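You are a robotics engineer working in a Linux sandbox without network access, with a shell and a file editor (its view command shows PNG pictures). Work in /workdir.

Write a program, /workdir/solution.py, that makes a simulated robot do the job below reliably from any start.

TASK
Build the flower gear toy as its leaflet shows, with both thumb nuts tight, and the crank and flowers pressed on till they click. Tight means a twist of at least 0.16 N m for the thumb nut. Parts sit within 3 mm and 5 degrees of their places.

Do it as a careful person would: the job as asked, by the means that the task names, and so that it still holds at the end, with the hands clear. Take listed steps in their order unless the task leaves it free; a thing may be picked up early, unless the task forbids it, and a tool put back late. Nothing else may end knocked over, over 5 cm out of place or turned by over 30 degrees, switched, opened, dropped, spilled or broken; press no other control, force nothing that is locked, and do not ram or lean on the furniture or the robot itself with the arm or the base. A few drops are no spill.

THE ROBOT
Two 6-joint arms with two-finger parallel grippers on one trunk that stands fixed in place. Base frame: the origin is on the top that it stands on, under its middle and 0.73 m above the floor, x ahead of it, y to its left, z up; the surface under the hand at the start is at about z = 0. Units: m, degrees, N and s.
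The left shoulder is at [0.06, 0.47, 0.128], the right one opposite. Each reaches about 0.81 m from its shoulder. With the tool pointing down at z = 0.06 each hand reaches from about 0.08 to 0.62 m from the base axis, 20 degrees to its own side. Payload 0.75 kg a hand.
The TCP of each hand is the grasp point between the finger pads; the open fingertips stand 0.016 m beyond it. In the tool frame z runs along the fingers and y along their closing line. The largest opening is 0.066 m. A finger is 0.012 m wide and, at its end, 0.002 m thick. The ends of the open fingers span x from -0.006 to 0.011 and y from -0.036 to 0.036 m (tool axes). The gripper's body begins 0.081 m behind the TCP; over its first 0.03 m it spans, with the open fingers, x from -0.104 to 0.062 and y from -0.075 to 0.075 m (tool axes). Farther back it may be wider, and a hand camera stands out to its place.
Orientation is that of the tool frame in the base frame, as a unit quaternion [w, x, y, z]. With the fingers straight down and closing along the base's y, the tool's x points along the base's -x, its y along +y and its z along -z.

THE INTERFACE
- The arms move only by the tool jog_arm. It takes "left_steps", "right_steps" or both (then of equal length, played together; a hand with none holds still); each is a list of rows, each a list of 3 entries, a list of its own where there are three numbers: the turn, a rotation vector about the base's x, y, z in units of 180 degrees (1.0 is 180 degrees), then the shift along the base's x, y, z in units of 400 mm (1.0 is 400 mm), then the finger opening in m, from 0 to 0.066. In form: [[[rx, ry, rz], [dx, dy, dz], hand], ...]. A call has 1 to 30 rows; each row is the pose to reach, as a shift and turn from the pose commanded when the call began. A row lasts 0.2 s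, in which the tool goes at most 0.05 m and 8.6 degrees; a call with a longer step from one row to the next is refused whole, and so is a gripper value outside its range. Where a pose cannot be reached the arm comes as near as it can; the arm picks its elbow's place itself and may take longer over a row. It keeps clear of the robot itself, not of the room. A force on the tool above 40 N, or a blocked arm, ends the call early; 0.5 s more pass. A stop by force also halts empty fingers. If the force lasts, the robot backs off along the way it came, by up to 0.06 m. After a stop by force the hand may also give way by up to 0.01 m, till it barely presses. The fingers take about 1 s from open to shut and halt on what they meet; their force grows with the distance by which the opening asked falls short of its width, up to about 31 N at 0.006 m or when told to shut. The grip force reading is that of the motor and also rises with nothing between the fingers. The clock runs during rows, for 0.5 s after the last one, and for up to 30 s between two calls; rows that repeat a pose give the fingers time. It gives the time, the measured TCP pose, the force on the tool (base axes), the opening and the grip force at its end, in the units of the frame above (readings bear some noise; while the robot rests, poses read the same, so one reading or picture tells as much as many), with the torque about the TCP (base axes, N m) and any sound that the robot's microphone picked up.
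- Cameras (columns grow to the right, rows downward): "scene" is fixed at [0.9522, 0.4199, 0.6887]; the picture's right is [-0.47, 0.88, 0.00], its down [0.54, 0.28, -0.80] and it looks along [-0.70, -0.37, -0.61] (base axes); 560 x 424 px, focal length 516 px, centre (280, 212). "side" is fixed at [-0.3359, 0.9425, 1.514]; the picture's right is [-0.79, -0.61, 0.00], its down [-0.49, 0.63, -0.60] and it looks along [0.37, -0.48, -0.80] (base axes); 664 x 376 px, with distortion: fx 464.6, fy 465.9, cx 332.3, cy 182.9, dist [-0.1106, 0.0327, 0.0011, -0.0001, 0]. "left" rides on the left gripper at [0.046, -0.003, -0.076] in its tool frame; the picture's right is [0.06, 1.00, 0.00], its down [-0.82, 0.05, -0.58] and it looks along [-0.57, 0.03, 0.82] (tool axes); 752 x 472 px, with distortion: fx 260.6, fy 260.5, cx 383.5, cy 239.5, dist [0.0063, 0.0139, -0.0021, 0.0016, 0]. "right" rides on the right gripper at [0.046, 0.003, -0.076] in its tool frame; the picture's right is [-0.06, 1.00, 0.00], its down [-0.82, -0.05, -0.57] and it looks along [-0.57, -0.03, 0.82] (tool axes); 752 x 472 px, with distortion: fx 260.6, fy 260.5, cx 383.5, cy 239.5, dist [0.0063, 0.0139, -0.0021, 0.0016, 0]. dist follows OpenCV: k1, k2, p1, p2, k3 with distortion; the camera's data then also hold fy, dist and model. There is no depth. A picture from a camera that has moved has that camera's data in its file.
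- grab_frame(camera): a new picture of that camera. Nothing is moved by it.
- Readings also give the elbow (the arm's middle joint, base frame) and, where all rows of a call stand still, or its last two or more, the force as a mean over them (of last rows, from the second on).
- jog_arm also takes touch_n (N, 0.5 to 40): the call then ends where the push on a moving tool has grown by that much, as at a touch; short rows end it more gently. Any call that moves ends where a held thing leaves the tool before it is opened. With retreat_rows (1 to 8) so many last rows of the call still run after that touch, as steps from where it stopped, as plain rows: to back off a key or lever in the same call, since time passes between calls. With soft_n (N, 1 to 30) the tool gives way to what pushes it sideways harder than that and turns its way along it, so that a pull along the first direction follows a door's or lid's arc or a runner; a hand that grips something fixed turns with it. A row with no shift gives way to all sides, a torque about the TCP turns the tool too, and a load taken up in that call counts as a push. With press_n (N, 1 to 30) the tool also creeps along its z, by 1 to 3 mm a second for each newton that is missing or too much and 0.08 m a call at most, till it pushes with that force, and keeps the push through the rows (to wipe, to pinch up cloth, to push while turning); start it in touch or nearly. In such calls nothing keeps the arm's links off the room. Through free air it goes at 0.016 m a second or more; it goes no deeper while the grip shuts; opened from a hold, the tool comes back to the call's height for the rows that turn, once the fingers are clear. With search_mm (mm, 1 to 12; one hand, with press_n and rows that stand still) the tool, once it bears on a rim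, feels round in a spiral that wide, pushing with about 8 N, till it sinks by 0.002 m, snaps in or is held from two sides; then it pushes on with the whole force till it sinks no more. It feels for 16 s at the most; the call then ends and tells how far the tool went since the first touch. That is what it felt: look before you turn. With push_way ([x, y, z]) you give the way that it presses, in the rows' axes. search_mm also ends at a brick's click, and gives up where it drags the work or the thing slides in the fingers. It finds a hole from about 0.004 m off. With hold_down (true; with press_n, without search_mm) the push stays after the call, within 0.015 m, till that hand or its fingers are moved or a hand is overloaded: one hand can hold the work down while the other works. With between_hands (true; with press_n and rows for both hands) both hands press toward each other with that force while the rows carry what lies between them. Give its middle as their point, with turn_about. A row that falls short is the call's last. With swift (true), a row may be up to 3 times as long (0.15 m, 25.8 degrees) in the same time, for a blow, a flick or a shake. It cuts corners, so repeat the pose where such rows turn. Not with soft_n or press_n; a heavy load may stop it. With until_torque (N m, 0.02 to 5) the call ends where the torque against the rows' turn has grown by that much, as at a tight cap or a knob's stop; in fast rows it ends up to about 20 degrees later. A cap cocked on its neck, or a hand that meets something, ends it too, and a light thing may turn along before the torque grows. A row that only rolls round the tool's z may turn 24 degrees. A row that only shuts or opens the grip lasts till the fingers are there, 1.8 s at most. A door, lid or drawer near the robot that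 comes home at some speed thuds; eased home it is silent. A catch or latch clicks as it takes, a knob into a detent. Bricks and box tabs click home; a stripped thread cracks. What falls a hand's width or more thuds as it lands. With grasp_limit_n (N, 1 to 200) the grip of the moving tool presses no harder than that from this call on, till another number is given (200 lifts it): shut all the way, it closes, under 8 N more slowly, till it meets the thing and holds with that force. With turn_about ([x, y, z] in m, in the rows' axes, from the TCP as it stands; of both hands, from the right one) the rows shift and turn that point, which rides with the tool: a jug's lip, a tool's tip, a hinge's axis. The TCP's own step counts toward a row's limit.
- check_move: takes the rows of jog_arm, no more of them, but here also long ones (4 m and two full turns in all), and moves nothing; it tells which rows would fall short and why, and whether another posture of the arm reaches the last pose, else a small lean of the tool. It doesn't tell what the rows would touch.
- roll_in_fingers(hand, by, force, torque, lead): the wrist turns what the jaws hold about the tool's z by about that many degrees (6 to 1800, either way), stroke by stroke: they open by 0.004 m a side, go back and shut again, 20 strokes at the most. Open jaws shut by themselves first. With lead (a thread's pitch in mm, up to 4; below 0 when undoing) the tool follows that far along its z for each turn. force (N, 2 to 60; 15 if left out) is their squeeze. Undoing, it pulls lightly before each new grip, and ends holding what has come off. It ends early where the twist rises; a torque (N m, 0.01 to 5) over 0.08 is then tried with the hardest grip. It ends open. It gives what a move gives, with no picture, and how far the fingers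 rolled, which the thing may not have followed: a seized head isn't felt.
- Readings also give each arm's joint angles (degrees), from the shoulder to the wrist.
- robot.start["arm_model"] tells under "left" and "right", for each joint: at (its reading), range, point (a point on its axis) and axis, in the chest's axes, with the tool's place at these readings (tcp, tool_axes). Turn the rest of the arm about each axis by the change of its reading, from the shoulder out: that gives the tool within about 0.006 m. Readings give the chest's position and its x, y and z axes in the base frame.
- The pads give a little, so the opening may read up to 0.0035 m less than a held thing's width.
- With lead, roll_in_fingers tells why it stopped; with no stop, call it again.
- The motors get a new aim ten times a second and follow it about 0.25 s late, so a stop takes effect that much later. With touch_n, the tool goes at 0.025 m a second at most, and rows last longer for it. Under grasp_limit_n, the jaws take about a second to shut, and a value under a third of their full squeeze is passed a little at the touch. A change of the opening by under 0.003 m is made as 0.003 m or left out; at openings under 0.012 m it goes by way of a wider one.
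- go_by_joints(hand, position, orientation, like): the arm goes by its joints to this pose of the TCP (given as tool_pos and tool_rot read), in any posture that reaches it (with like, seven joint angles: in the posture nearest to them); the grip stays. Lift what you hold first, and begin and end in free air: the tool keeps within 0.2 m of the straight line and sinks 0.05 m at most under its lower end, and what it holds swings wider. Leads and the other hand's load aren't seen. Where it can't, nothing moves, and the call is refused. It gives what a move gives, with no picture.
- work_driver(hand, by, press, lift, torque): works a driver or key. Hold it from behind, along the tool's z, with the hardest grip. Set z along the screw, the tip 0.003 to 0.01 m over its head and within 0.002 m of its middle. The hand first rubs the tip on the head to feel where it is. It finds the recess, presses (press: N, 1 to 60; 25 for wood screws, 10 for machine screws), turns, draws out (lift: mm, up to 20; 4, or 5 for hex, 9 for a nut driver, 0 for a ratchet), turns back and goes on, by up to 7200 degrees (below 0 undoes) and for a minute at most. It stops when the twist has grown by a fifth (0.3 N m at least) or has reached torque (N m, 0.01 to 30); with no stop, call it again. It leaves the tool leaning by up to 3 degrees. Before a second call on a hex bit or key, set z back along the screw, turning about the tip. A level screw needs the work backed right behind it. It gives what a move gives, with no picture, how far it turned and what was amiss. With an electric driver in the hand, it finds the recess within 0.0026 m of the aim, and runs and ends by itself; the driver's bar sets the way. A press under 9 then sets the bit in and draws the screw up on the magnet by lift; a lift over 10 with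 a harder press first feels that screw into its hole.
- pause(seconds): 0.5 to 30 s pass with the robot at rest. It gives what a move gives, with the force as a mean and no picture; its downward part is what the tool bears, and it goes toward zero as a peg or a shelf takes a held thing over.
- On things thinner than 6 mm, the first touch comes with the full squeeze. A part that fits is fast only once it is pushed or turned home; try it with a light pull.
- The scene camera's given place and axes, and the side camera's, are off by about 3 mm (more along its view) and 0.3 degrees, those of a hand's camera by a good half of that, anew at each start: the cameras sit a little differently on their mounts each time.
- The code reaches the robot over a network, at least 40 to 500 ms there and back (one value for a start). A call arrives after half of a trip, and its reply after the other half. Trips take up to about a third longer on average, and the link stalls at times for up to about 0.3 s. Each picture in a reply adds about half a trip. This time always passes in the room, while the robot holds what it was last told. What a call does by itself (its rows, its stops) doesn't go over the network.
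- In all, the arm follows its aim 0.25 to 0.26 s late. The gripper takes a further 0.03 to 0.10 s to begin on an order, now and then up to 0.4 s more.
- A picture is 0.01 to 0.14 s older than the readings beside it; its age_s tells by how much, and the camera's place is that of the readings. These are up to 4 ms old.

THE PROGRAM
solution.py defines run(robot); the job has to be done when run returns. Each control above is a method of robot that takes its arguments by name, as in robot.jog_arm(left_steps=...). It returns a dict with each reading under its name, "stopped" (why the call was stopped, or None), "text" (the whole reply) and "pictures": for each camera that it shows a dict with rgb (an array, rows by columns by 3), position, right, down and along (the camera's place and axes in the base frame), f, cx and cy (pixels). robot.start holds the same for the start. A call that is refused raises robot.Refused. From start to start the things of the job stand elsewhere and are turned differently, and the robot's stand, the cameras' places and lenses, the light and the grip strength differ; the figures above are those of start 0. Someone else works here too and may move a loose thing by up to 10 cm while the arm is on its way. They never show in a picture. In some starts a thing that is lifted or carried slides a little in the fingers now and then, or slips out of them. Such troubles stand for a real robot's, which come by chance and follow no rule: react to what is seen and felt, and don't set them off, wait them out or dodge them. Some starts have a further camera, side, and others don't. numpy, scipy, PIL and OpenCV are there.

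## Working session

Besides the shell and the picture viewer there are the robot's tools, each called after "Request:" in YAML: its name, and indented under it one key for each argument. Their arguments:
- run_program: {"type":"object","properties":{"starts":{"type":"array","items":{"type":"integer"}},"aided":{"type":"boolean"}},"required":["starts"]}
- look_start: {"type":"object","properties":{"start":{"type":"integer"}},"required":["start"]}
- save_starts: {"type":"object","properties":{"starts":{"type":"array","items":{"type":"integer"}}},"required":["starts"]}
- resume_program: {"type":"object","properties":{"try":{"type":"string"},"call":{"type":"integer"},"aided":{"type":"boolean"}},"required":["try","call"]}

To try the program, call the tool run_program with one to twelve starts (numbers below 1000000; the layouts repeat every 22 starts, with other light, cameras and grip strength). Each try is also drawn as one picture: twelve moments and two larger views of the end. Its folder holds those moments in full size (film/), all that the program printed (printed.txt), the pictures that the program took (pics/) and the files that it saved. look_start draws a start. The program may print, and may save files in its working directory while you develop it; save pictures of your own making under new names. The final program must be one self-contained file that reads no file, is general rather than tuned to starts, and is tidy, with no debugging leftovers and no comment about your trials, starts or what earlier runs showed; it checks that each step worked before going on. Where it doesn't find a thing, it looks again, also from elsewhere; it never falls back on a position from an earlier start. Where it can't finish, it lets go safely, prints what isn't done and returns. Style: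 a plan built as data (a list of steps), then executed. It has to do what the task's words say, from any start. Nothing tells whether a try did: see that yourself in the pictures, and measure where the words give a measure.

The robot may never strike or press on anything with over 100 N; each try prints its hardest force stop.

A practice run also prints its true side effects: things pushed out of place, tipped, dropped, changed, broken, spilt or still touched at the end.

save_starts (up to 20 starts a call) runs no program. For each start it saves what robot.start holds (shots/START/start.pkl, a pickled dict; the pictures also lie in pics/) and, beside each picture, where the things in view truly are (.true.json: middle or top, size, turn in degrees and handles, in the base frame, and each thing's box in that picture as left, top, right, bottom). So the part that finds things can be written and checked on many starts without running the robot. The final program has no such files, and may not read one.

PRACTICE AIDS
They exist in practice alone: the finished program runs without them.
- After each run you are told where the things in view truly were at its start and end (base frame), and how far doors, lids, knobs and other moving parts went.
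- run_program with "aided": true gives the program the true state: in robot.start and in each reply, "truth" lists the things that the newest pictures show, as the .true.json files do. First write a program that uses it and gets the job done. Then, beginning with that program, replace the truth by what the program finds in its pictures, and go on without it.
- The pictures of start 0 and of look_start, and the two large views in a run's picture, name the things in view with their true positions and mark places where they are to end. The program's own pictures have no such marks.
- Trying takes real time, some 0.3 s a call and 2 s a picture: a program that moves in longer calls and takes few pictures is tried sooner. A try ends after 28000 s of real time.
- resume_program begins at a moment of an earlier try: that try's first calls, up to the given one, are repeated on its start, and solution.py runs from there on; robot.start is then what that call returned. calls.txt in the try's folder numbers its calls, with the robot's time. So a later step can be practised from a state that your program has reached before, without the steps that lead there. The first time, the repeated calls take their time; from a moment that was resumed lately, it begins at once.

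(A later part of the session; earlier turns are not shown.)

View /workdir/tmp/a.png

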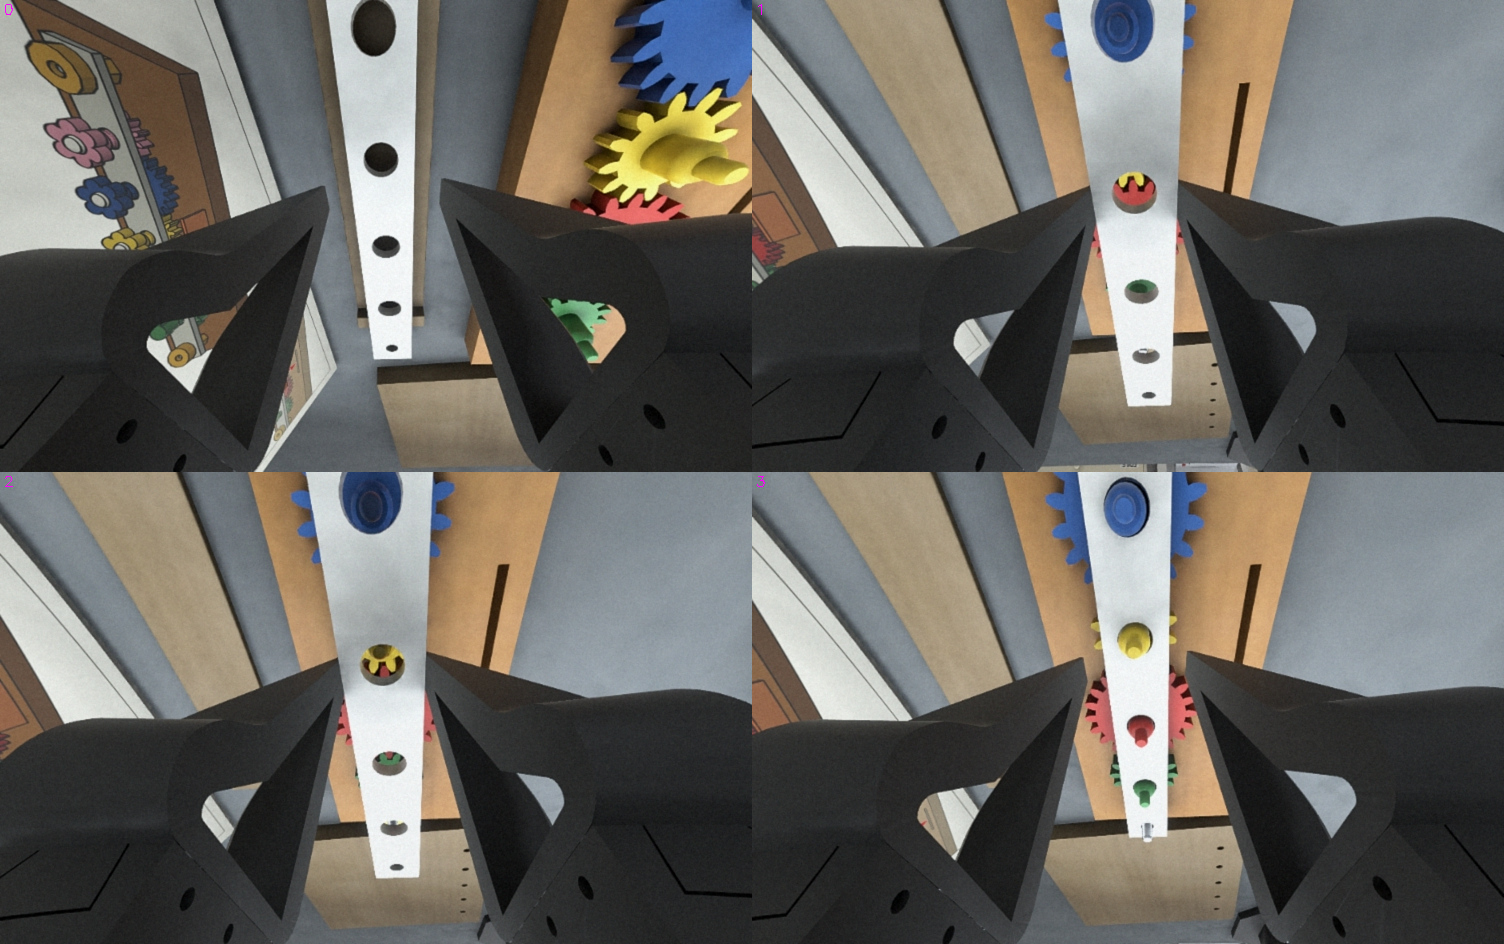

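```bash
cd /workdir; wc -l src/*; cat src/a_geom.py src/b_kin.py src/c_things.py
```

```text
      0 src/__pycache__
    178 src/a_geom.py
    114 src/b_kin.py
     87 src/c_things.py
    120 src/d_sight.py
    224 src/e_survey.py
    119 src/f_arm.py
    225 src/g_parts.py
    204 src/h_bench.py
    156 src/i_plan.py
    133 src/j_crew.py
    184 src/k_job.py
   1744 total
from collections import namedtuple

import cv2
import numpy as np
from scipy.spatial.transform import Rotation

DEG = np.pi / 180
X, Y, Z = np.eye(3)


# ---------------------------------------------------------------- geometry

def unit(v):
    return v / np.maximum(np.linalg.norm(v, axis=-1, keepdims=True), 1e-12)


def length(v):
    return float(np.linalg.norm(v))


def angle_between(a, b):
    return float(np.arccos(np.clip(unit(a) @ unit(b), -1, 1)))


def wrapped(angle, period=2 * np.pi):
    return (angle + period / 2) % period - period / 2


def heading(angle):
    return np.array([np.cos(angle), np.sin(angle), 0.0])


def turn(vector):
    return cv2.Rodrigues(np.asarray(vector, float))[0]


def turn_vector(matrix):
    return Rotation.from_matrix(matrix).as_rotvec()


def turn_onto(a, b):
    """The smallest turn that takes direction a onto direction b."""
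    axis = np.cross(a, b)
    if length(axis) < 1e-9:
        axis = np.cross(a, X if abs(a[0]) < 0.9 else Y)
    return turn(unit(axis) * angle_between(a, b))


def pose(place=(0, 0, 0), axes=np.eye(3)):
    result = np.eye(4)
    result[:3, :3], result[:3, 3] = axes, place
    return result


def flat_pose(x, y, yaw, z=0.0):
    return pose((x, y, z), turn(Z * yaw))


def inverse(frame):
    return pose(-frame[:3, 3] @ frame[:3, :3], frame[:3, :3].T)


def placed(frame, points):
    return np.asarray(points, float) @ frame[:3, :3].T + frame[:3, 3]


def shifted(frame, shift):
    return pose(frame[:3, 3] + shift, frame[:3, :3])


def nudged(frame, twist):
    """The frame after a shift and a turn about its own origin, both in outer axes."""
    return pose(frame[:3, 3] + twist[:3], turn(twist[3:]) @ frame[:3, :3])


def twist_between(start, end):
    return np.r_[end[:3, 3] - start[:3, 3], turn_vector(end[:3, :3] @ start[:3, :3].T)]


def cross_matrix(v):
    return np.array([[0, -v[2], v[1]], [v[2], 0, -v[0]], [-v[1], v[0], 0]])


def yaw_of(frame):
    return float(np.arctan2(frame[1, 0], frame[0, 0]))


def circle(radius, centre=(0, 0), corners=32, start=0.0):
    angles = start + np.arange(corners) * 2 * np.pi / corners
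    return np.c_[np.cos(angles), np.sin(angles)] * radius + centre


def oblong(long, wide, centre=(0, 0)):
    return np.array([[-1, -1], [1, -1], [1, 1], [-1, 1]]) * [long / 2, wide / 2] + centre


def lifted(outline, z):
    return np.c_[outline, np.full(len(outline), float(z))]


def along_outline(outline, step):
    """Evenly spaced points of a closed outline, their directions and their sides' numbers."""
    sides = np.roll(outline, -1, 0) - outline
    ends = np.cumsum(np.linalg.norm(sides, axis=1))
    count = max(int(ends[-1] / step), 10)
    at = (np.arange(count) + 0.5) * ends[-1] / count
    side = np.searchsorted(ends, at)
    ways = unit(sides)[side]
    return outline[side] + sides[side] - ways * (ends[side] - at)[:, None], ways, side


Prism = namedtuple("Prism", "outline bottom top tapers white", defaults=((1.0, 1.0), False))


class Shape:
    """A solid of convex prisms along z, with the rims of its holes (outline, z, facing)."""

    def __init__(self, prisms, rims=(), step=1.0):
        self.corners, self.white = [], [prism.white for prism in prisms]
        planes, self.first, points, ways, faces = [], [], [], [], []
        for outline, bottom, top, tapers, _ in prisms:
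            first, sides, centre = len(planes), len(outline), outline.mean(0)
            low, high = (lifted(centre + (outline - centre) * taper, z) for taper, z in zip(tapers, (bottom, top)))
            self.corners.append(np.r_[low, high])
            self.first.append(first)
            outward = unit(np.cross(np.roll(low, -1, 0) - low, high - low))
            planes += list(np.c_[outward, (outward * low).sum(1)]) + [[0, 0, -1, -bottom], [0, 0, 1, top]]
            for ring, cap, sense in ((low, sides, -1), (high, sides + 1, 1)):
                at, way, side = along_outline(ring[:, :2], step)
                points.append(lifted(at, ring[0, 2]))
                ways.append(lifted(way, 0) * sense)
                faces.append(np.c_[np.full(len(side), cap), side] + first)
            count = max(int((top - bottom) / step), 1)
            for share in (np.arange(count) + 0.5) / count:
                points.append(low + share * (high - low))
                ways.append(unit(high - low))
                faces.append(np.c_[np.roll(np.arange(sides), 1), np.arange(sides)] + first)
        self.planes, self.points = np.array(planes, float), np.concatenate(self.corners)
        self.low, self.high = self.points.min(0), self.points.max(0)
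        self.middle = (self.low + self.high) / 2
        self.radius = np.linalg.norm(self.points - self.middle, axis=1).max()
        points, ways, faces = map(np.concatenate, (points, ways, faces))
        beside = self.planes[faces[:, 1], :3] + self.planes[faces[:, 0], :3] * np.where(ways[:, 2:] == 0, -1, 1)
        bare = self.depths(points + 0.02 * beside) < 0
        self.edge_points, self.edge_ways, self.edge_faces = points[bare], ways[bare], faces[bare]
        self.rims = [(lifted(at, z), lifted(way, 0) * -facing, facing)
                     for outline, z, facing in rims for at, way, _ in [along_outline(outline, step)]]

    def depths(self, points):
        """How deep each point lies in the solid; below zero outside it."""
        heights = points @ self.planes[:, :3].T - self.planes[:, 3]
        return -np.maximum.reduceat(heights, self.first, axis=1).min(1)

    def first_hit(self, eye, points):
        """Where the rays from the eye enter the solid: 1 at the point, infinity for a miss."""
        slope = (points - eye) @ self.planes[:, :3].T
        slope[np.abs(slope) < 1e-9] = 1e-9
        at = (self.planes[:, 3] - self.planes[:, :3] @ eye) / slope
        enter = np.maximum.reduceat(np.where(slope < 0, at, -np.inf), self.first, axis=1)
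        leave = np.minimum.reduceat(np.where(slope > 0, at, np.inf), self.first, axis=1)
        return np.where((enter < leave) & (leave > 0), enter, np.inf).min(1)

    def edges(self, eye):
        """The edge points seen from the eye, their directions, and which of them bound the silhouette."""
        facing = (self.planes[:, :3] @ eye > self.planes[:, 3])[self.edge_faces]
        upright = self.edge_ways[:, 2] != 0
        keep = np.where(upright, facing[:, 0] != facing[:, 1], facing.any(1))
        points = [self.edge_points[keep]]
        ways = [(self.edge_ways * np.where(facing[:, 0], 1, -1)[:, None])[keep]]
        for at, way, side in self.rims:
            if (eye[2] - at[0, 2]) * side > 0:
                points.append(at)
                ways.append(way)
        points, ways = np.concatenate(points), np.concatenate(ways)
        distance = np.linalg.norm(points - eye, axis=1)
        hit = self.first_hit(eye, points + 0.05 * unit(np.cross(points - eye, ways)))
        seen = hit > 1 - 0.6 / distance
        return points[seen], ways[seen], np.isinf(hit[seen])
from a_geom import *


# ---------------------------------------------------------------- the arms' build

SIDE = {"left": 1, "right": -1}
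SHOULDER = np.array([60.0, 470.0, 128.0])
UPPER_ARM, FOREARM, HAND = np.array([60.0, 0.0, 300.0]), 300.0, 199.7
JOINT_RANGE = np.array([[-170, -98, 12, -165, 14, -168], [170, 67, 165, 165, 121, 168]]) * DEG
USUAL_LOAD = np.array([0.0, 7.0, 4.0, 0.0, 0.0, 0.0])


def shoulder_of(hand):
    return SHOULDER * [1, SIDE[hand], 1]


def forward(hand, joints):
    """The tool's pose at these joint angles, with a point on each joint's axis and the axes."""
    roll = -SIDE[hand] * Z
    place, axes, points, lines = shoulder_of(hand), np.eye(3), [], []
    links = ((roll, 0 * Z), (Y, UPPER_ARM), (Y, FOREARM * Z), (roll, 0 * Z), (Y, 0 * Z), (roll, HAND * Z))
    for angle, (line, link) in zip(joints, links):
        points.append(place)
        lines.append(axes @ line)
        axes = axes @ turn(line * angle)
        place = place + axes @ link
    return pose(place, axes), np.array(points), np.array(lines)


def jacobian(place, points, lines):
    return np.r_[np.cross(lines, place - points).T, lines.T]


def backward(hand, tool):
    """The joint angles for one or many poses of the tool (elbow up, wrist unflipped); NaN out of reach."""
    wrist = tool[..., :3, 3] - HAND * tool[..., :3, 2] - shoulder_of(hand)
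    upper, span = length(UPPER_ARM), np.linalg.norm(wrist, axis=-1)
    span = np.where((span > 150) & (span < upper + FOREARM - 1), span, np.nan)
    kink = np.arctan2(UPPER_ARM[0], UPPER_ARM[2])
    bend = np.arccos((span ** 2 - upper ** 2 - FOREARM ** 2) / (2 * upper * FOREARM))
    lean = np.arccos(wrist[..., 2] / span) - np.arctan2(FOREARM * np.sin(bend), upper + FOREARM * np.cos(bend))
    outward = unit(wrist * [1, 1, 0])
    cos, sin = np.cos(lean + bend)[..., None], np.sin(lean + bend)[..., None]
    rest = np.stack([cos * outward - sin * Z, outward[..., [1, 0, 2]] * [-1, 1, 0], sin * outward + cos * Z], -2) @ tool[..., :3, :3]
    sense = -SIDE[hand]
    return np.stack([sense * np.arctan2(wrist[..., 1], wrist[..., 0]), lean - kink, bend + kink,
                     sense * np.arctan2(rest[..., 1, 2], rest[..., 0, 2]), np.arccos(np.clip(rest[..., 2, 2], -1, 1)),
                     sense * np.arctan2(rest[..., 2, 1], -rest[..., 2, 0])], -1)


def margins(joints):
    """How far each joint is from the nearer end of its range."""
    return np.minimum(joints - JOINT_RANGE[0], JOINT_RANGE[1] - joints)


def in_range(joints):
    return bool((margins(joints) > 0).all())


def gravity_load(tool, points, lines):
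    """The torque of the arm's weight on each joint, in N m."""
    masses = ((0.6 * points[2] + 0.4 * points[1], 0.8, 1), (0.5 * (points[2] + points[4]), 0.8, 2),
              (0.55 * points[4] + 0.45 * tool[:3, 3], 1.0, 5))
    return sum(0.0098 * mass * (np.cross(centre - points, -Z) * lines).sum(1) * (np.arange(6) <= last)
               for centre, mass, last in masses)


def hanging(yaw, pitch=0.0):
    """Tool axes with the fingers down and the camera looking along yaw; pitch leans the fingers that way."""
    return turn(Z * yaw) @ turn(-Y * pitch) @ np.diag([-1.0, 1.0, -1.0])


# Sections of a finger in the tool's axes: z, x from and to, y from and to (beyond half the opening).
FINGER = np.array([[15.0, -1.6, 8.4, 0.0, 0.9], [-30.0, -18.0, 18.0, 4.5, 21.0], [-50.0, -25.5, 29.5, 6.0, 27.0],
                   [-72.0, -25.5, 29.5, 6.0, 27.0]])
FINGER_EDGES = np.array([[[8.35, 0.85, 15.0], [15.25, 16.53, -20.0]], [[-14.35, 3.51, -20.0], [-1.59, -0.06, 15.0]],
                         [[-0.5, 0.0, 14.9], [6.5, 0.0, 14.9]]])
CAMERA_SEAT = {"left": pose((46.2, -2.5, -77.3), turn(np.array([-28.05, -26.4, 83.62]) * DEG)),
               "right": pose((46.5, 3.0, -77.3), turn(np.array([-26.81, -28.51, 90.25]) * DEG))}


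def on_fingers(points, width):
    """Points of one finger, for both fingers at this opening."""
    return [(points + Y * width / 2) * [1, side, 1] for side in (1, -1)]


def finger_hulls(width):
    rings = [np.array([[x, y, z] for x in (x0, x1) for y in (y0, y1)]) for z, x0, x1, y0, y1 in FINGER]
    return [hull for low, high in zip(rings, rings[1:]) for hull in on_fingers(np.r_[low, high], width)]


def finger_edges(width):
    shares = np.linspace(0.05, 0.95, 14)[:, None]
    points = np.concatenate([start + shares * (end - start) for start, end in FINGER_EDGES])
    ways = np.repeat(unit(FINGER_EDGES[:, 1] - FINGER_EDGES[:, 0]), len(shares), 0)
    return np.concatenate(on_fingers(points, width)), np.r_[-ways, ways * [1, -1, 1]]


def skin(start, end, spacing):
    """Points over the faces of a tapering box between two sections (z, x from, x to, y from, y to)."""
    start, end = np.array(start, float), np.array(end, float)
    rings = [start + share * (end - start) for share in np.linspace(0, 1, int(abs(end[0] - start[0]) / spacing) + 2)]
    return np.concatenate([lifted(np.r_[outline, along_outline(outline, spacing)[0]], z) for z, x0, x1, y0, y1 in rings
                           for outline in [oblong(x1 - x0, y1 - y0, ((x0 + x1) / 2, (y0 + y1) / 2))]])


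FINGER_SKIN = np.concatenate([skin(a, b, spacing) for a, b, spacing in zip(FINGER, FINGER[1:], (3.5, 7, 11))])
BODY_SKIN = np.concatenate([skin((near, *box), (far, *box), 16) for near, far, box in (
    (-70, -105, (-30, 34, -81, 81)), (-67, -115, (34, 65, -27, 27)), (-87, -153, (-109, -30, -35, 35)),
    (-105, -235, (-42, 42, -46, 46)))])


def hand_points(width):
    return np.concatenate(on_fingers(FINGER_SKIN, width) + [BODY_SKIN])
from b_kin import *


# ---------------------------------------------------------------- the things' sizes (mm)

BASE_SIZE, BASE_TOP, AXLE_LINE = (320.0, 116.0), 24.0, 12.0
HOLES = {"green": -94.2, "red": -42.6, "yellow": 6.0, "blue": 51.6, "pink": 94.2}
POSTS = {"left": -140.0, "right": 140.0}
SLOT = oblong(60.6, 4.8, (0, -44))
BOARD_SIZE, BOARD_TOP = (240.0, 220.0), 17.0
STRIP_SIZE, STRIP_THICK, REST_TOP = (310.0, 30.0), 7.0, 14.0
STRIP_HOLES = [circle(7.75, (u, 0)) for u in HOLES.values()] + [circle(4.5, (u, 0)) for u in POSTS.values()]
TEETH = {"green": 14, "red": 20, "yellow": 12, "blue": 18, "pink": 10}
AXLE_LENGTH, AXLE_STORE = 34.0, [(u, -85.0, 5.0) for u in (-80.0, -40.0, 0.0, 40.0, 80.0)]
PEGS, SIGN_STORE = [(-75, 0), (0, 0), (-75, 75), (0, 75), (70, 75)], (60.0, -75.0, 5.0)
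POST_TOP, STUD_TOP = 37.0, 54.5
LEAFLET_SIZE, LEAFLET_LEAN = (420.0, 297.0), 26 * DEG


def round_bar(radius, bottom, top, centre=(0, 0), corners=32, start=0.0, **more):
    return Prism(circle(radius, centre, corners, start), bottom, top, **more)


def block(long, wide, bottom, top, centre=(0, 0)):
    return Prism(oblong(long, wide, centre), bottom, top)


def gear_shape(teeth):
    pitch = 1.5 * teeth
    flank = np.array([[pitch - 4.2, 1.8], [pitch - 0.2, 2.0], [pitch + 2.5, 0.85]])
    tooth = np.r_[flank * [1, -1], flank[::-1]]
    return Shape([round_bar(pitch - 3.75, 0, 10), round_bar(7, 10, 23.2), round_bar(7, 23.2, 25.6, tapers=(1, 0.66)),
                  round_bar(3.2, 25.6, 33), round_bar(3.2, 33, 34, tapers=(1, 0.76))]
                 + [Prism(tooth @ turn(Z * k * 2 * np.pi / teeth)[:2, :2].T, 0, 10) for k in range(teeth)],
                 [(circle(3.2), 0, -1)])


def bulk(*prisms):
    """A plain stand-in for a thing, to keep clear of."""
    return Shape(prisms, step=20)


# A hold: the point between the pads, the width there, the closing lines' angles, how far the fingertips pass the point.
Hold = namedtuple("Hold", "centre width lines reach")
# A kind of part: it looks the same after a turn of 1 / folds about its z. It lies still when tilted about its x by
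# one of its rests, and it rights itself when let go at a tilt up to steady (None: it cannot stand).
Kind = namedtuple("Kind", "shape bulk folds holds rests steady", defaults=((), None))


def gear_kind(teeth):
    tips = 1.5 * teeth + 2.5
    return Kind(gear_shape(teeth), bulk(round_bar(tips, 0, 10, corners=16), round_bar(7, 10, 25, corners=12), round_bar(3.2, 25, 34, corners=8)),
                teeth, [Hold((0, 0, 17.5), 14.0, (0, np.pi / teeth), 5.0), Hold((0, 0, 5), 2 * tips, (0,), 3.5)],
                (np.pi / 2 + np.arctan2(tips - 3.5, 23.5),), 38 * DEG)


GEARS = {colour: gear_kind(teeth) for colour, teeth in TEETH.items()}
FLOWER = Kind(Shape([round_bar(7.4, 0, 9.5), round_bar(9, 9.5, 18.7, corners=6), round_bar(6.4, 18.7, 22, tapers=(1, 0.78), white=True)]
                    + [round_bar(6, 9.5, 18.7, centre, 20) for centre in circle(10.7, corners=6)], [(circle(3.4), 0, -1)]),
              bulk(round_bar(7.4, 0, 9.5, corners=12), round_bar(17.6, 9.5, 18.7, corners=6), round_bar(6, 18.7, 22, corners=8)), 6,
              [Hold((0, 0, 14.1), 30.5, (30 * DEG,), 5.0), Hold((0, 0, 14.1), 33.4, (0,), 5.0), Hold((0, 0, 3), 14.8, (0, 30 * DEG), 2.0)],
              (90 * DEG,), 0.0)
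CRANK_PRISMS = [round_bar(7.5, 0, 9), round_bar(9.5, 9, 18), block(21.1, 9.6, 11, 18, (10.55, 0)),
                round_bar(5.5, 18, 36, (16.4, 0), white=True)]
CRANK = Kind(Shape(CRANK_PRISMS, [(circle(3.4), 0, -1)]), bulk(*CRANK_PRISMS), 1,
             [Hold((16.4, 0, 28), 11.0, np.arange(12) * 30 * DEG, 4.0), Hold((0, 0, 13.5), 19.0, (90 * DEG, -90 * DEG), 4.0)],
             (90 * DEG, -90 * DEG))
NUT_PRISMS = [round_bar(7, 0, 3), round_bar(14, 3, 13, corners=12, start=15 * DEG)]
NUT = Kind(Shape(NUT_PRISMS, [(circle(4), 0, -1), (circle(4), 13, 1)]), bulk(*NUT_PRISMS), 12,
           [Hold((0, 0, 8), 27.0, (0,), 4.0), Hold((0, 0, 6), 27.0, (0,), 2.0)], (90 * DEG,), 0.0)
AXLE = Kind(Shape([round_bar(3, 0, 0.6, tapers=(0.8, 1)), round_bar(3, 0.6, 33.4), round_bar(3, 33.4, 34, tapers=(1, 0.8))], step=0.7),
            bulk(round_bar(3, 0, 34, corners=8)), 24, [Hold((0, 0, 24), 6.0, (0,), 5.0)])
SIGN = Kind(Shape([block(60, 4, 0, 42)]), bulk(block(60, 4, 0, 42)), 1, [Hold((0, 0, 32), 4.0, (90 * DEG, -90 * DEG), 6.0)])
STRIP = Kind(Shape([block(*STRIP_SIZE, 0, STRIP_THICK)], [(hole, STRIP_THICK, 1) for hole in STRIP_HOLES], step=2),
             bulk(block(*STRIP_SIZE, 0, STRIP_THICK)), 1, [Hold((0, 0, 4), 30.0, (90 * DEG, -90 * DEG), 4.0)])

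SCENERY = {
    "base": bulk(block(*BASE_SIZE, 0, BASE_TOP), *[round_bar(radius, BASE_TOP, top, (u, AXLE_LINE), 12) for u in POSTS.values()
                                                   for radius, top in ((8, POST_TOP), (4, STUD_TOP))]),
    "gear board": bulk(block(*BOARD_SIZE, 0, BOARD_TOP)),
    "flower board": bulk(block(*BOARD_SIZE, 0, BOARD_TOP), *[round_bar(2.8, BOARD_TOP, 24, peg, 8) for peg in PEGS]),
    "strip": bulk(block(*STRIP_SIZE, REST_TOP, REST_TOP + STRIP_THICK)),
}
REST = bulk(block(248, 50, 0, 3), *[block(12, 50, 3, REST_TOP, (u, 0)) for u in (-118, 118)])
LEAFLET = bulk(block(LEAFLET_SIZE[0] + 6, 40, -20, LEAFLET_SIZE[1], (0, 17)))
ROBOT_FEET = bulk(round_bar(48, 0, 90, corners=12), round_bar(25, 90, 900, corners=8),
                  *[round_bar(105, 0, 150, shoulder_of(hand)[:2], 12) for hand in SIDE])wc: src/__pycache__: Is a directory
```

```bash
cd /workdir; cat src/f_arm.py src/h_bench.py
```

```text
from e_survey import *


# ---------------------------------------------------------------- moving an arm

SAG = np.array([0, -0.15, -0.09, 0, -0.8, 0]) * DEG
STICK, STICK_BY_LOAD = np.array([[0.1, 0.17, 0.42, 0.15, 0.2, 0.2], [0, 0.08, 0, 0, 0, 0]]) * DEG
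STIFFNESS = np.array([43.0, 265.0, 227.0, 78.0, 37.0, 10.4]) * 1000
OPEN = 66.0


def read_pose(reply, hand):
    w, x, y, z = reply[hand + "_tool_rot"]
    return pose(np.array(reply[hand + "_tool_pos"]) * 1000, Rotation.from_quat([x, y, z, w]).as_matrix())


def read_joints(reply, hand):
    """The joint angles, sharpened by the tool's reading."""
    joints = np.delete(reply[hand + "_joint angles"], 2) * DEG
    tool, points, lines = forward(hand, joints)
    trust = 1 / np.r_[[0.08] * 3, [0.04 * DEG] * 3, [0.035 * DEG] * 6]
    rows = np.r_[jacobian(tool[:3, 3], points, lines), np.eye(6)] * trust[:, None]
    return joints + np.linalg.lstsq(rows, np.r_[twist_between(tool, read_pose(reply, hand)), np.zeros(6)] * trust,
                                    rcond=None)[0]


def sag(hand, joints):
    return SAG * gravity_load(*forward(hand, joints))


def sticking(hand, joints):
    return STICK + STICK_BY_LOAD * np.abs(gravity_load(*forward(hand, joints)))


class Arm:
    """One arm. It keeps track of its aim, which leads the soft joints by their sag and their sticking."""

    def __init__(self, robot, hand, survey):
        self.robot, self.hand, self.survey = robot, hand, survey
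        self.grip = OPEN
        self.take(robot.start)
        self.aim = self.joints.copy()
        self.seats = []

    def take(self, reply):
        self.reply = reply
        self.joints = read_joints(reply, self.hand)
        self.width = reply[self.hand + "_width"] * 1000

    @property
    def tool(self):
        return self.survey.tool(self.hand, self.joints)

    def joints_for(self, tool):
        return self.survey.joints_for(self.hand, tool)

    def send(self, aims, grip=None, **options):
        """Plays aims (joint angles), one a row. Gives why it was stopped, or None."""
        self.grip = self.grip if grip is None else float(np.clip(grip, 0, OPEN))
        aims = [row for last, aim in zip([self.aim] + aims, aims) for row in joint_path(self.hand, last, aim, 48.0, 8.3)]
        for first in range(0, len(aims), 30):
            start, part = forward(self.hand, self.aim)[0], aims[first:first + 30]
            twists = [twist_between(start, forward(self.hand, aim)[0]) for aim in part]
            rows = [[list(twist[3:] / np.pi), list(twist[:3] / 400), self.grip / 1000] for twist in twists]
            self.take(self.robot.jog_arm(**{self.hand + "_steps": rows}, **options))
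            self.aim = part[-1]
            if self.reply["stopped"]:
                self.aim = self.joints + sag(self.hand, self.joints)
                return self.reply["stopped"]
        return None

    def reset_aim(self):
        """Sets the aim outright, where a call has left it unknown."""
        self.aim = self.joints + sag(self.hand, self.joints)
        aim = forward(self.hand, self.aim)[0]
        x, y, z, w = Rotation.from_matrix(aim[:3, :3]).as_quat()
        self.take(self.robot.go_by_joints(hand=self.hand, position=list(aim[:3, 3] / 1000), orientation=[w, x, y, z],
                                          like=list(np.insert(self.aim, 2, 0) / DEG)))

    def follow(self, path, grip=None, rest=1, **options):
        """Leads the joints along a path of readings."""
        last, aims = self.joints, []
        lead = self.aim - last - sag(self.hand, last)
        for joints in path:
            most = sticking(self.hand, joints)
            lead, last = np.clip(lead + 3 * (joints - last), -most, most), joints
            aims.append(joints + sag(self.hand, joints) + lead)
        return self.send(aims + aims[-1:] * rest, grip, **options)

    def bear(self, point, shift, force, sways, elbow=0.6):
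        """Bears down on a point near the tool, which the waist and the wrist shift and then sway to and fro.

        The joints' springs are wound so that the push is plumb. Their friction takes up about 6 N of it."""
        _, points, lines = forward(self.hand, self.joints + self.survey.offsets(self.hand))
        slopes = jacobian(point, points, lines)[:3]
        lead = -force * slopes[2] / STIFFNESS * [1, 1, elbow, 1, 1, 1]
        aims = np.tile(self.joints + sag(self.hand, self.joints) + lead, (len(sways), 1))
        aims[:, [0, 4]] += np.linalg.solve(slopes[:2, [0, 4]], (shift[:2] + sways).T).T
        return self.send(list(aims))

    def look(self):
        picture = self.robot.grab_frame(camera=self.hand)["pictures"][self.hand]
        camera, seat = reported_pose(picture), CAMERA_SEAT[self.hand]
        self.seats.append(twist_between(seat, inverse(read_pose(self.reply, self.hand)) @ camera))
        self.joints = backward(self.hand, camera @ inverse(nudged(seat, np.mean(self.seats, 0))))
        return View(self.hand, picture, self.joints, self.width)


def joint_path(hand, start, end, stride=40.0, swing=7.0):
    """Steps straight through the joints' space, none too long for a row."""
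    count = 1
    while True:
        path = [start + (end - start) * k / count for k in range(count + 1)]
        tools = [forward(hand, joints)[0] for joints in path]
        twists = np.array([twist_between(a, b) for a, b in zip(tools, tools[1:])])
        over = max(np.linalg.norm(twists[:, :3], axis=1).max() / stride, np.linalg.norm(twists[:, 3:], axis=1).max() / (swing * DEG))
        if over <= 1:
            return path[1:]
        count = max(count + 1, int(count * over))
from g_parts import *


# ---------------------------------------------------------------- what stands on the table

class Trouble(Exception):
    """Something that was tried did not work."""


class Part:
    """A part of the toy. Its pose is kept in the frame of the fixture that it sits in, if any."""

    def __init__(self, survey, name, kind, tint=None):
        self.survey, self.name, self.kind, self.tint = survey, name, kind, tint
        self.anchor = self.local = None

    def put(self, local, anchor=None):
        self.local, self.anchor = local, anchor

    def leave(self, frame):
        self.put(*self.survey.pinned(frame, ("gear board", "flower board")))

    @property
    def frame(self):
        return self.survey.frame(self.anchor) @ self.local if self.anchor else self.local

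    @property
    def middle(self):
        return placed(self.frame, self.kind.shape.middle)


class Bench:
    """The fixtures and parts as last seen."""

    def __init__(self):
        self.survey = Survey()
        kinds = ([(f"{colour} axle", AXLE, None) for colour in HOLES] + [(f"{colour} gear", GEARS[colour], colour) for colour in HOLES]
                 + [(f"{colour} flower", FLOWER, colour) for colour in HOLES if colour != "green"]
                 + [(f"{side} nut", NUT, "yellow") for side in POSTS]
                 + [("crank", CRANK, "green"), ("sign", SIGN, None), ("strip", STRIP, None)])
        self.parts = {name: Part(self.survey, name, kind, tint) for name, kind, tint in kinds}
        self.others = {"robot": (ROBOT_FEET, np.eye(4))}
        self.whites = {hand: [] for hand in SIDE}

    def seen_parts(self, *but):
        return [part for part in self.parts.values() if part.local is not None and part not in but]

    def fixtures(self):
        return [(SCENERY[name], self.survey.frame(name)) for name in sorted(self.survey.known - {"strip"})]

    def solids(self, *but):
        return self.fixtures() + list(self.others.values()) + [(part.kind.bulk, part.frame) for part in self.seen_parts(*but)]

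    def near(self, place, reach, *but):
        return [(shape, frame) for shape, frame in self.solids(*but) if -shape.depths(placed(inverse(frame), [place]))[0] < reach]

    def floors(self, place, reach):
        """The heights of the table and of the flat tops within reach of a place."""
        return [0.0] + [FIXTURES[name].top for name in self.survey.known
                        if (np.abs(placed(inverse(self.survey.frame(name)), place)[:2]) < np.array(FIXTURES[name].size) / 2 + reach).all()]

    def masks(self, views, tint, with_glare=False):
        """The patches of this tint that no known part accounts for."""
        masks = []
        for view in views:
            taken = np.zeros_like(view.blind)
            for part in self.seen_parts():
                for corners in part.kind.bulk.corners if part.tint == tint else ():
                    view.paint(taken, placed(part.frame, corners))
            white = np.median(self.whites[view.hand] or [np.ones(3)], 0)
            masks.append(tinted(view, tint, white, with_glare) & (1 - cv2.dilate(taken, np.ones((3, 3)))))
        return masks

    def identify(self, parts, views, spot):
        """Which of these parts (of one tint) lies at a spot: the merit, the part and its pose."""
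        around = spot + lifted(circle(12, corners=4), 0)
        views = sorted((view for view in views if view.shows(around).all()), key=lambda view: length(view.eye - spot))[:4]
        if len(views) < 2:
            return 0.0, None, None
        masks, floors, solids = self.masks(views, parts[0].tint, True), self.floors(spot, 20), self.near(spot, 50)
        kinds = {id(part.kind): part for part in reversed(parts)}
        results = [(*recognise(part.kind, views, masks, spot, floors, solids), part) for part in kinds.values()]
        worth, frame, part = max(results, key=lambda result: result[0])
        return worth, part, frame


# ---------------------------------------------------------------- a hand at work

CRUISE, PAD = 150.0, np.array([3.4, 0.0, 15.0])


def parked(hand):
    return pose((230, 340 * SIDE[hand], 210), hanging(0))


class Hand(Arm):
    def __init__(self, robot, hand, bench):
        super().__init__(robot, hand, bench.survey)
        self.bench = bench
        self.held = self.in_hand = None

    def take(self, reply):
        super().take(reply)
        self.carry()

    def carry(self):
        if getattr(self, "held", None):
            self.held.put(self.tool @ self.in_hand)

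    def look(self, strain=1.0):
        """A picture, placed by the fixtures in it."""
        view = super().look()
        self.survey.advance(view, strain)
        self.survey.hide_fingers(view)
        self.carry()
        covered = np.zeros_like(view.blind)
        for part in self.bench.seen_parts():
            for corners in part.kind.bulk.corners if part.anchor != "strip" else ():
                view.paint(covered, placed(part.frame, corners))
        view.fits = self.survey.locate(view, sorted(self.survey.known), view.blind | cv2.dilate(covered, np.ones((7, 7))))
        self.carry()
        log("  look", self.robot.n - 1, {n[:6]: ok for n, ok in view.fits.items()}, round(getattr(view, "surprise", -1), 1))  #dbg
        return view

    def line(self, end, step=30.0, start=None):
        """The joints' path along a straight line of the tool, or None where it can't be reached."""
        start = self.tool if start is None else start
        twist = twist_between(start, end)
        count = int(max(length(twist[:3]) / step, length(twist[3:]) / (6 * DEG))) + 1
        path = [self.joints_for(nudged(start, twist * (k + 1) / count)) for k in range(count)]
        return path if all((margins(joints) > -3 * DEG).all() for joints in path) else None

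    def slide(self, *stations, step=5.0, grip=None):
        """Goes through these poses in straight lines."""
        lines = [self.line(end, step, start) for start, end in zip((self.tool,) + stations, stations)]
        if not all(lines):
            raise Trouble("a place is out of reach")
        self.move(sum(lines, []), grip)

    def move(self, path, grip=None):
        stopped = self.follow(path, grip)
        if stopped:
            self.reset_aim()
            raise Trouble(f"the {self.hand} arm was stopped: {stopped}")

    def dip(self, end, beyond):
        """Goes down to a pose, and beyond it by the shoulder alone, so that what is met is not scraped sideways."""
        path = self.line(end, 2.0)
        if not path:
            raise Trouble("a place is out of reach")
        lever = length((end[:3, 3] - shoulder_of(self.hand))[:2])
        self.move(path + [path[-1] + np.eye(6)[1] * depth / lever for depth in np.arange(beyond, 0, -1.7)[::-1]])

    def body(self, width):
        """Points of the hand and of what it holds, in the tool's axes."""
        points = hand_points(width)
        return np.r_[points, placed(self.in_hand, self.held.kind.bulk.points)] if self.held else points

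    def overhead(self, tool):
        """The tool's pose as near to the cruising height as its reach allows."""
        inward = unit((shoulder_of(self.hand) - tool[:3, 3]) * [1, 1, 0])
        for rise in np.linspace(max(CRUISE - tool[2, 3], 0), 0, 5):
            for back in np.linspace(0, 0.6 * rise, 4):
                above = shifted(tool, rise * Z + back * inward)
                if (margins(self.joints_for(above)) > 4 * DEG).all():
                    return above
        return tool

    def routes(self, end):
        """Paths of the joints to a pose: straight if that is short, up and across, or by way of a drawn-in posture."""
        twist = twist_between(self.tool, end)
        if length(twist[:3]) < 130 and length(twist[3:]) < 50 * DEG and self.line(end):
            yield self.line(end)
        above = self.overhead(end)
        up, down = self.line(self.overhead(self.tool)), self.line(end, start=above)
        if up and down:
            first, last, home = up[-1], self.joints_for(above), self.joints_for(parked(self.hand))
            drawn_in = [np.r_[joints[0], home[1:5], joints[5]] for joints in (first, last)]
            for stops in ([last], [drawn_in[0], last], [drawn_in[1], last], drawn_in + [last],
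                          [drawn_in[0], np.r_[last[0], home[1:5], first[5]], drawn_in[1], last]):
                yield up + [joints for a, b in zip([first] + stops, stops) for joints in joint_path(self.hand, a, b)] + down

    def travel(self, end, grip=None):
        """Goes to a pose by the first route that is free."""
        solids, body = self.bench.solids(self.held), self.body(max(self.width, grip or 0))

        def room(joints):
            return clearance(placed(self.survey.tool(self.hand, joints), body), solids)

        needed = min(10.0, room(self.joints) - 1, clearance(placed(end, body), solids) - 1)
        for path in self.routes(end):
            if all(room(a + share * (b - a)) > needed for a, b in zip([self.joints] + path, path) for share in (0.5, 1)):
                return self.move(path, grip)
        raise Trouble("there is no free way to a place")

    def squeeze(self, grip, **options):
        self.send([self.aim], grip, **options)

    def study(self, view, part, spreads, reach, about=None):
        """The part's pose by one more picture, from the known one, and how well the picture agrees with it."""
        screens = self.bench.near(part.middle, 50, part)
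        prior = belief(part.frame, pose(part.middle) if about is None else about, spreads)
        frame = refine(part.kind.shape, part.frame, [view], reach, screens, prior)
        return frame, agreement(part.kind.shape, frame, [view], screens)
```

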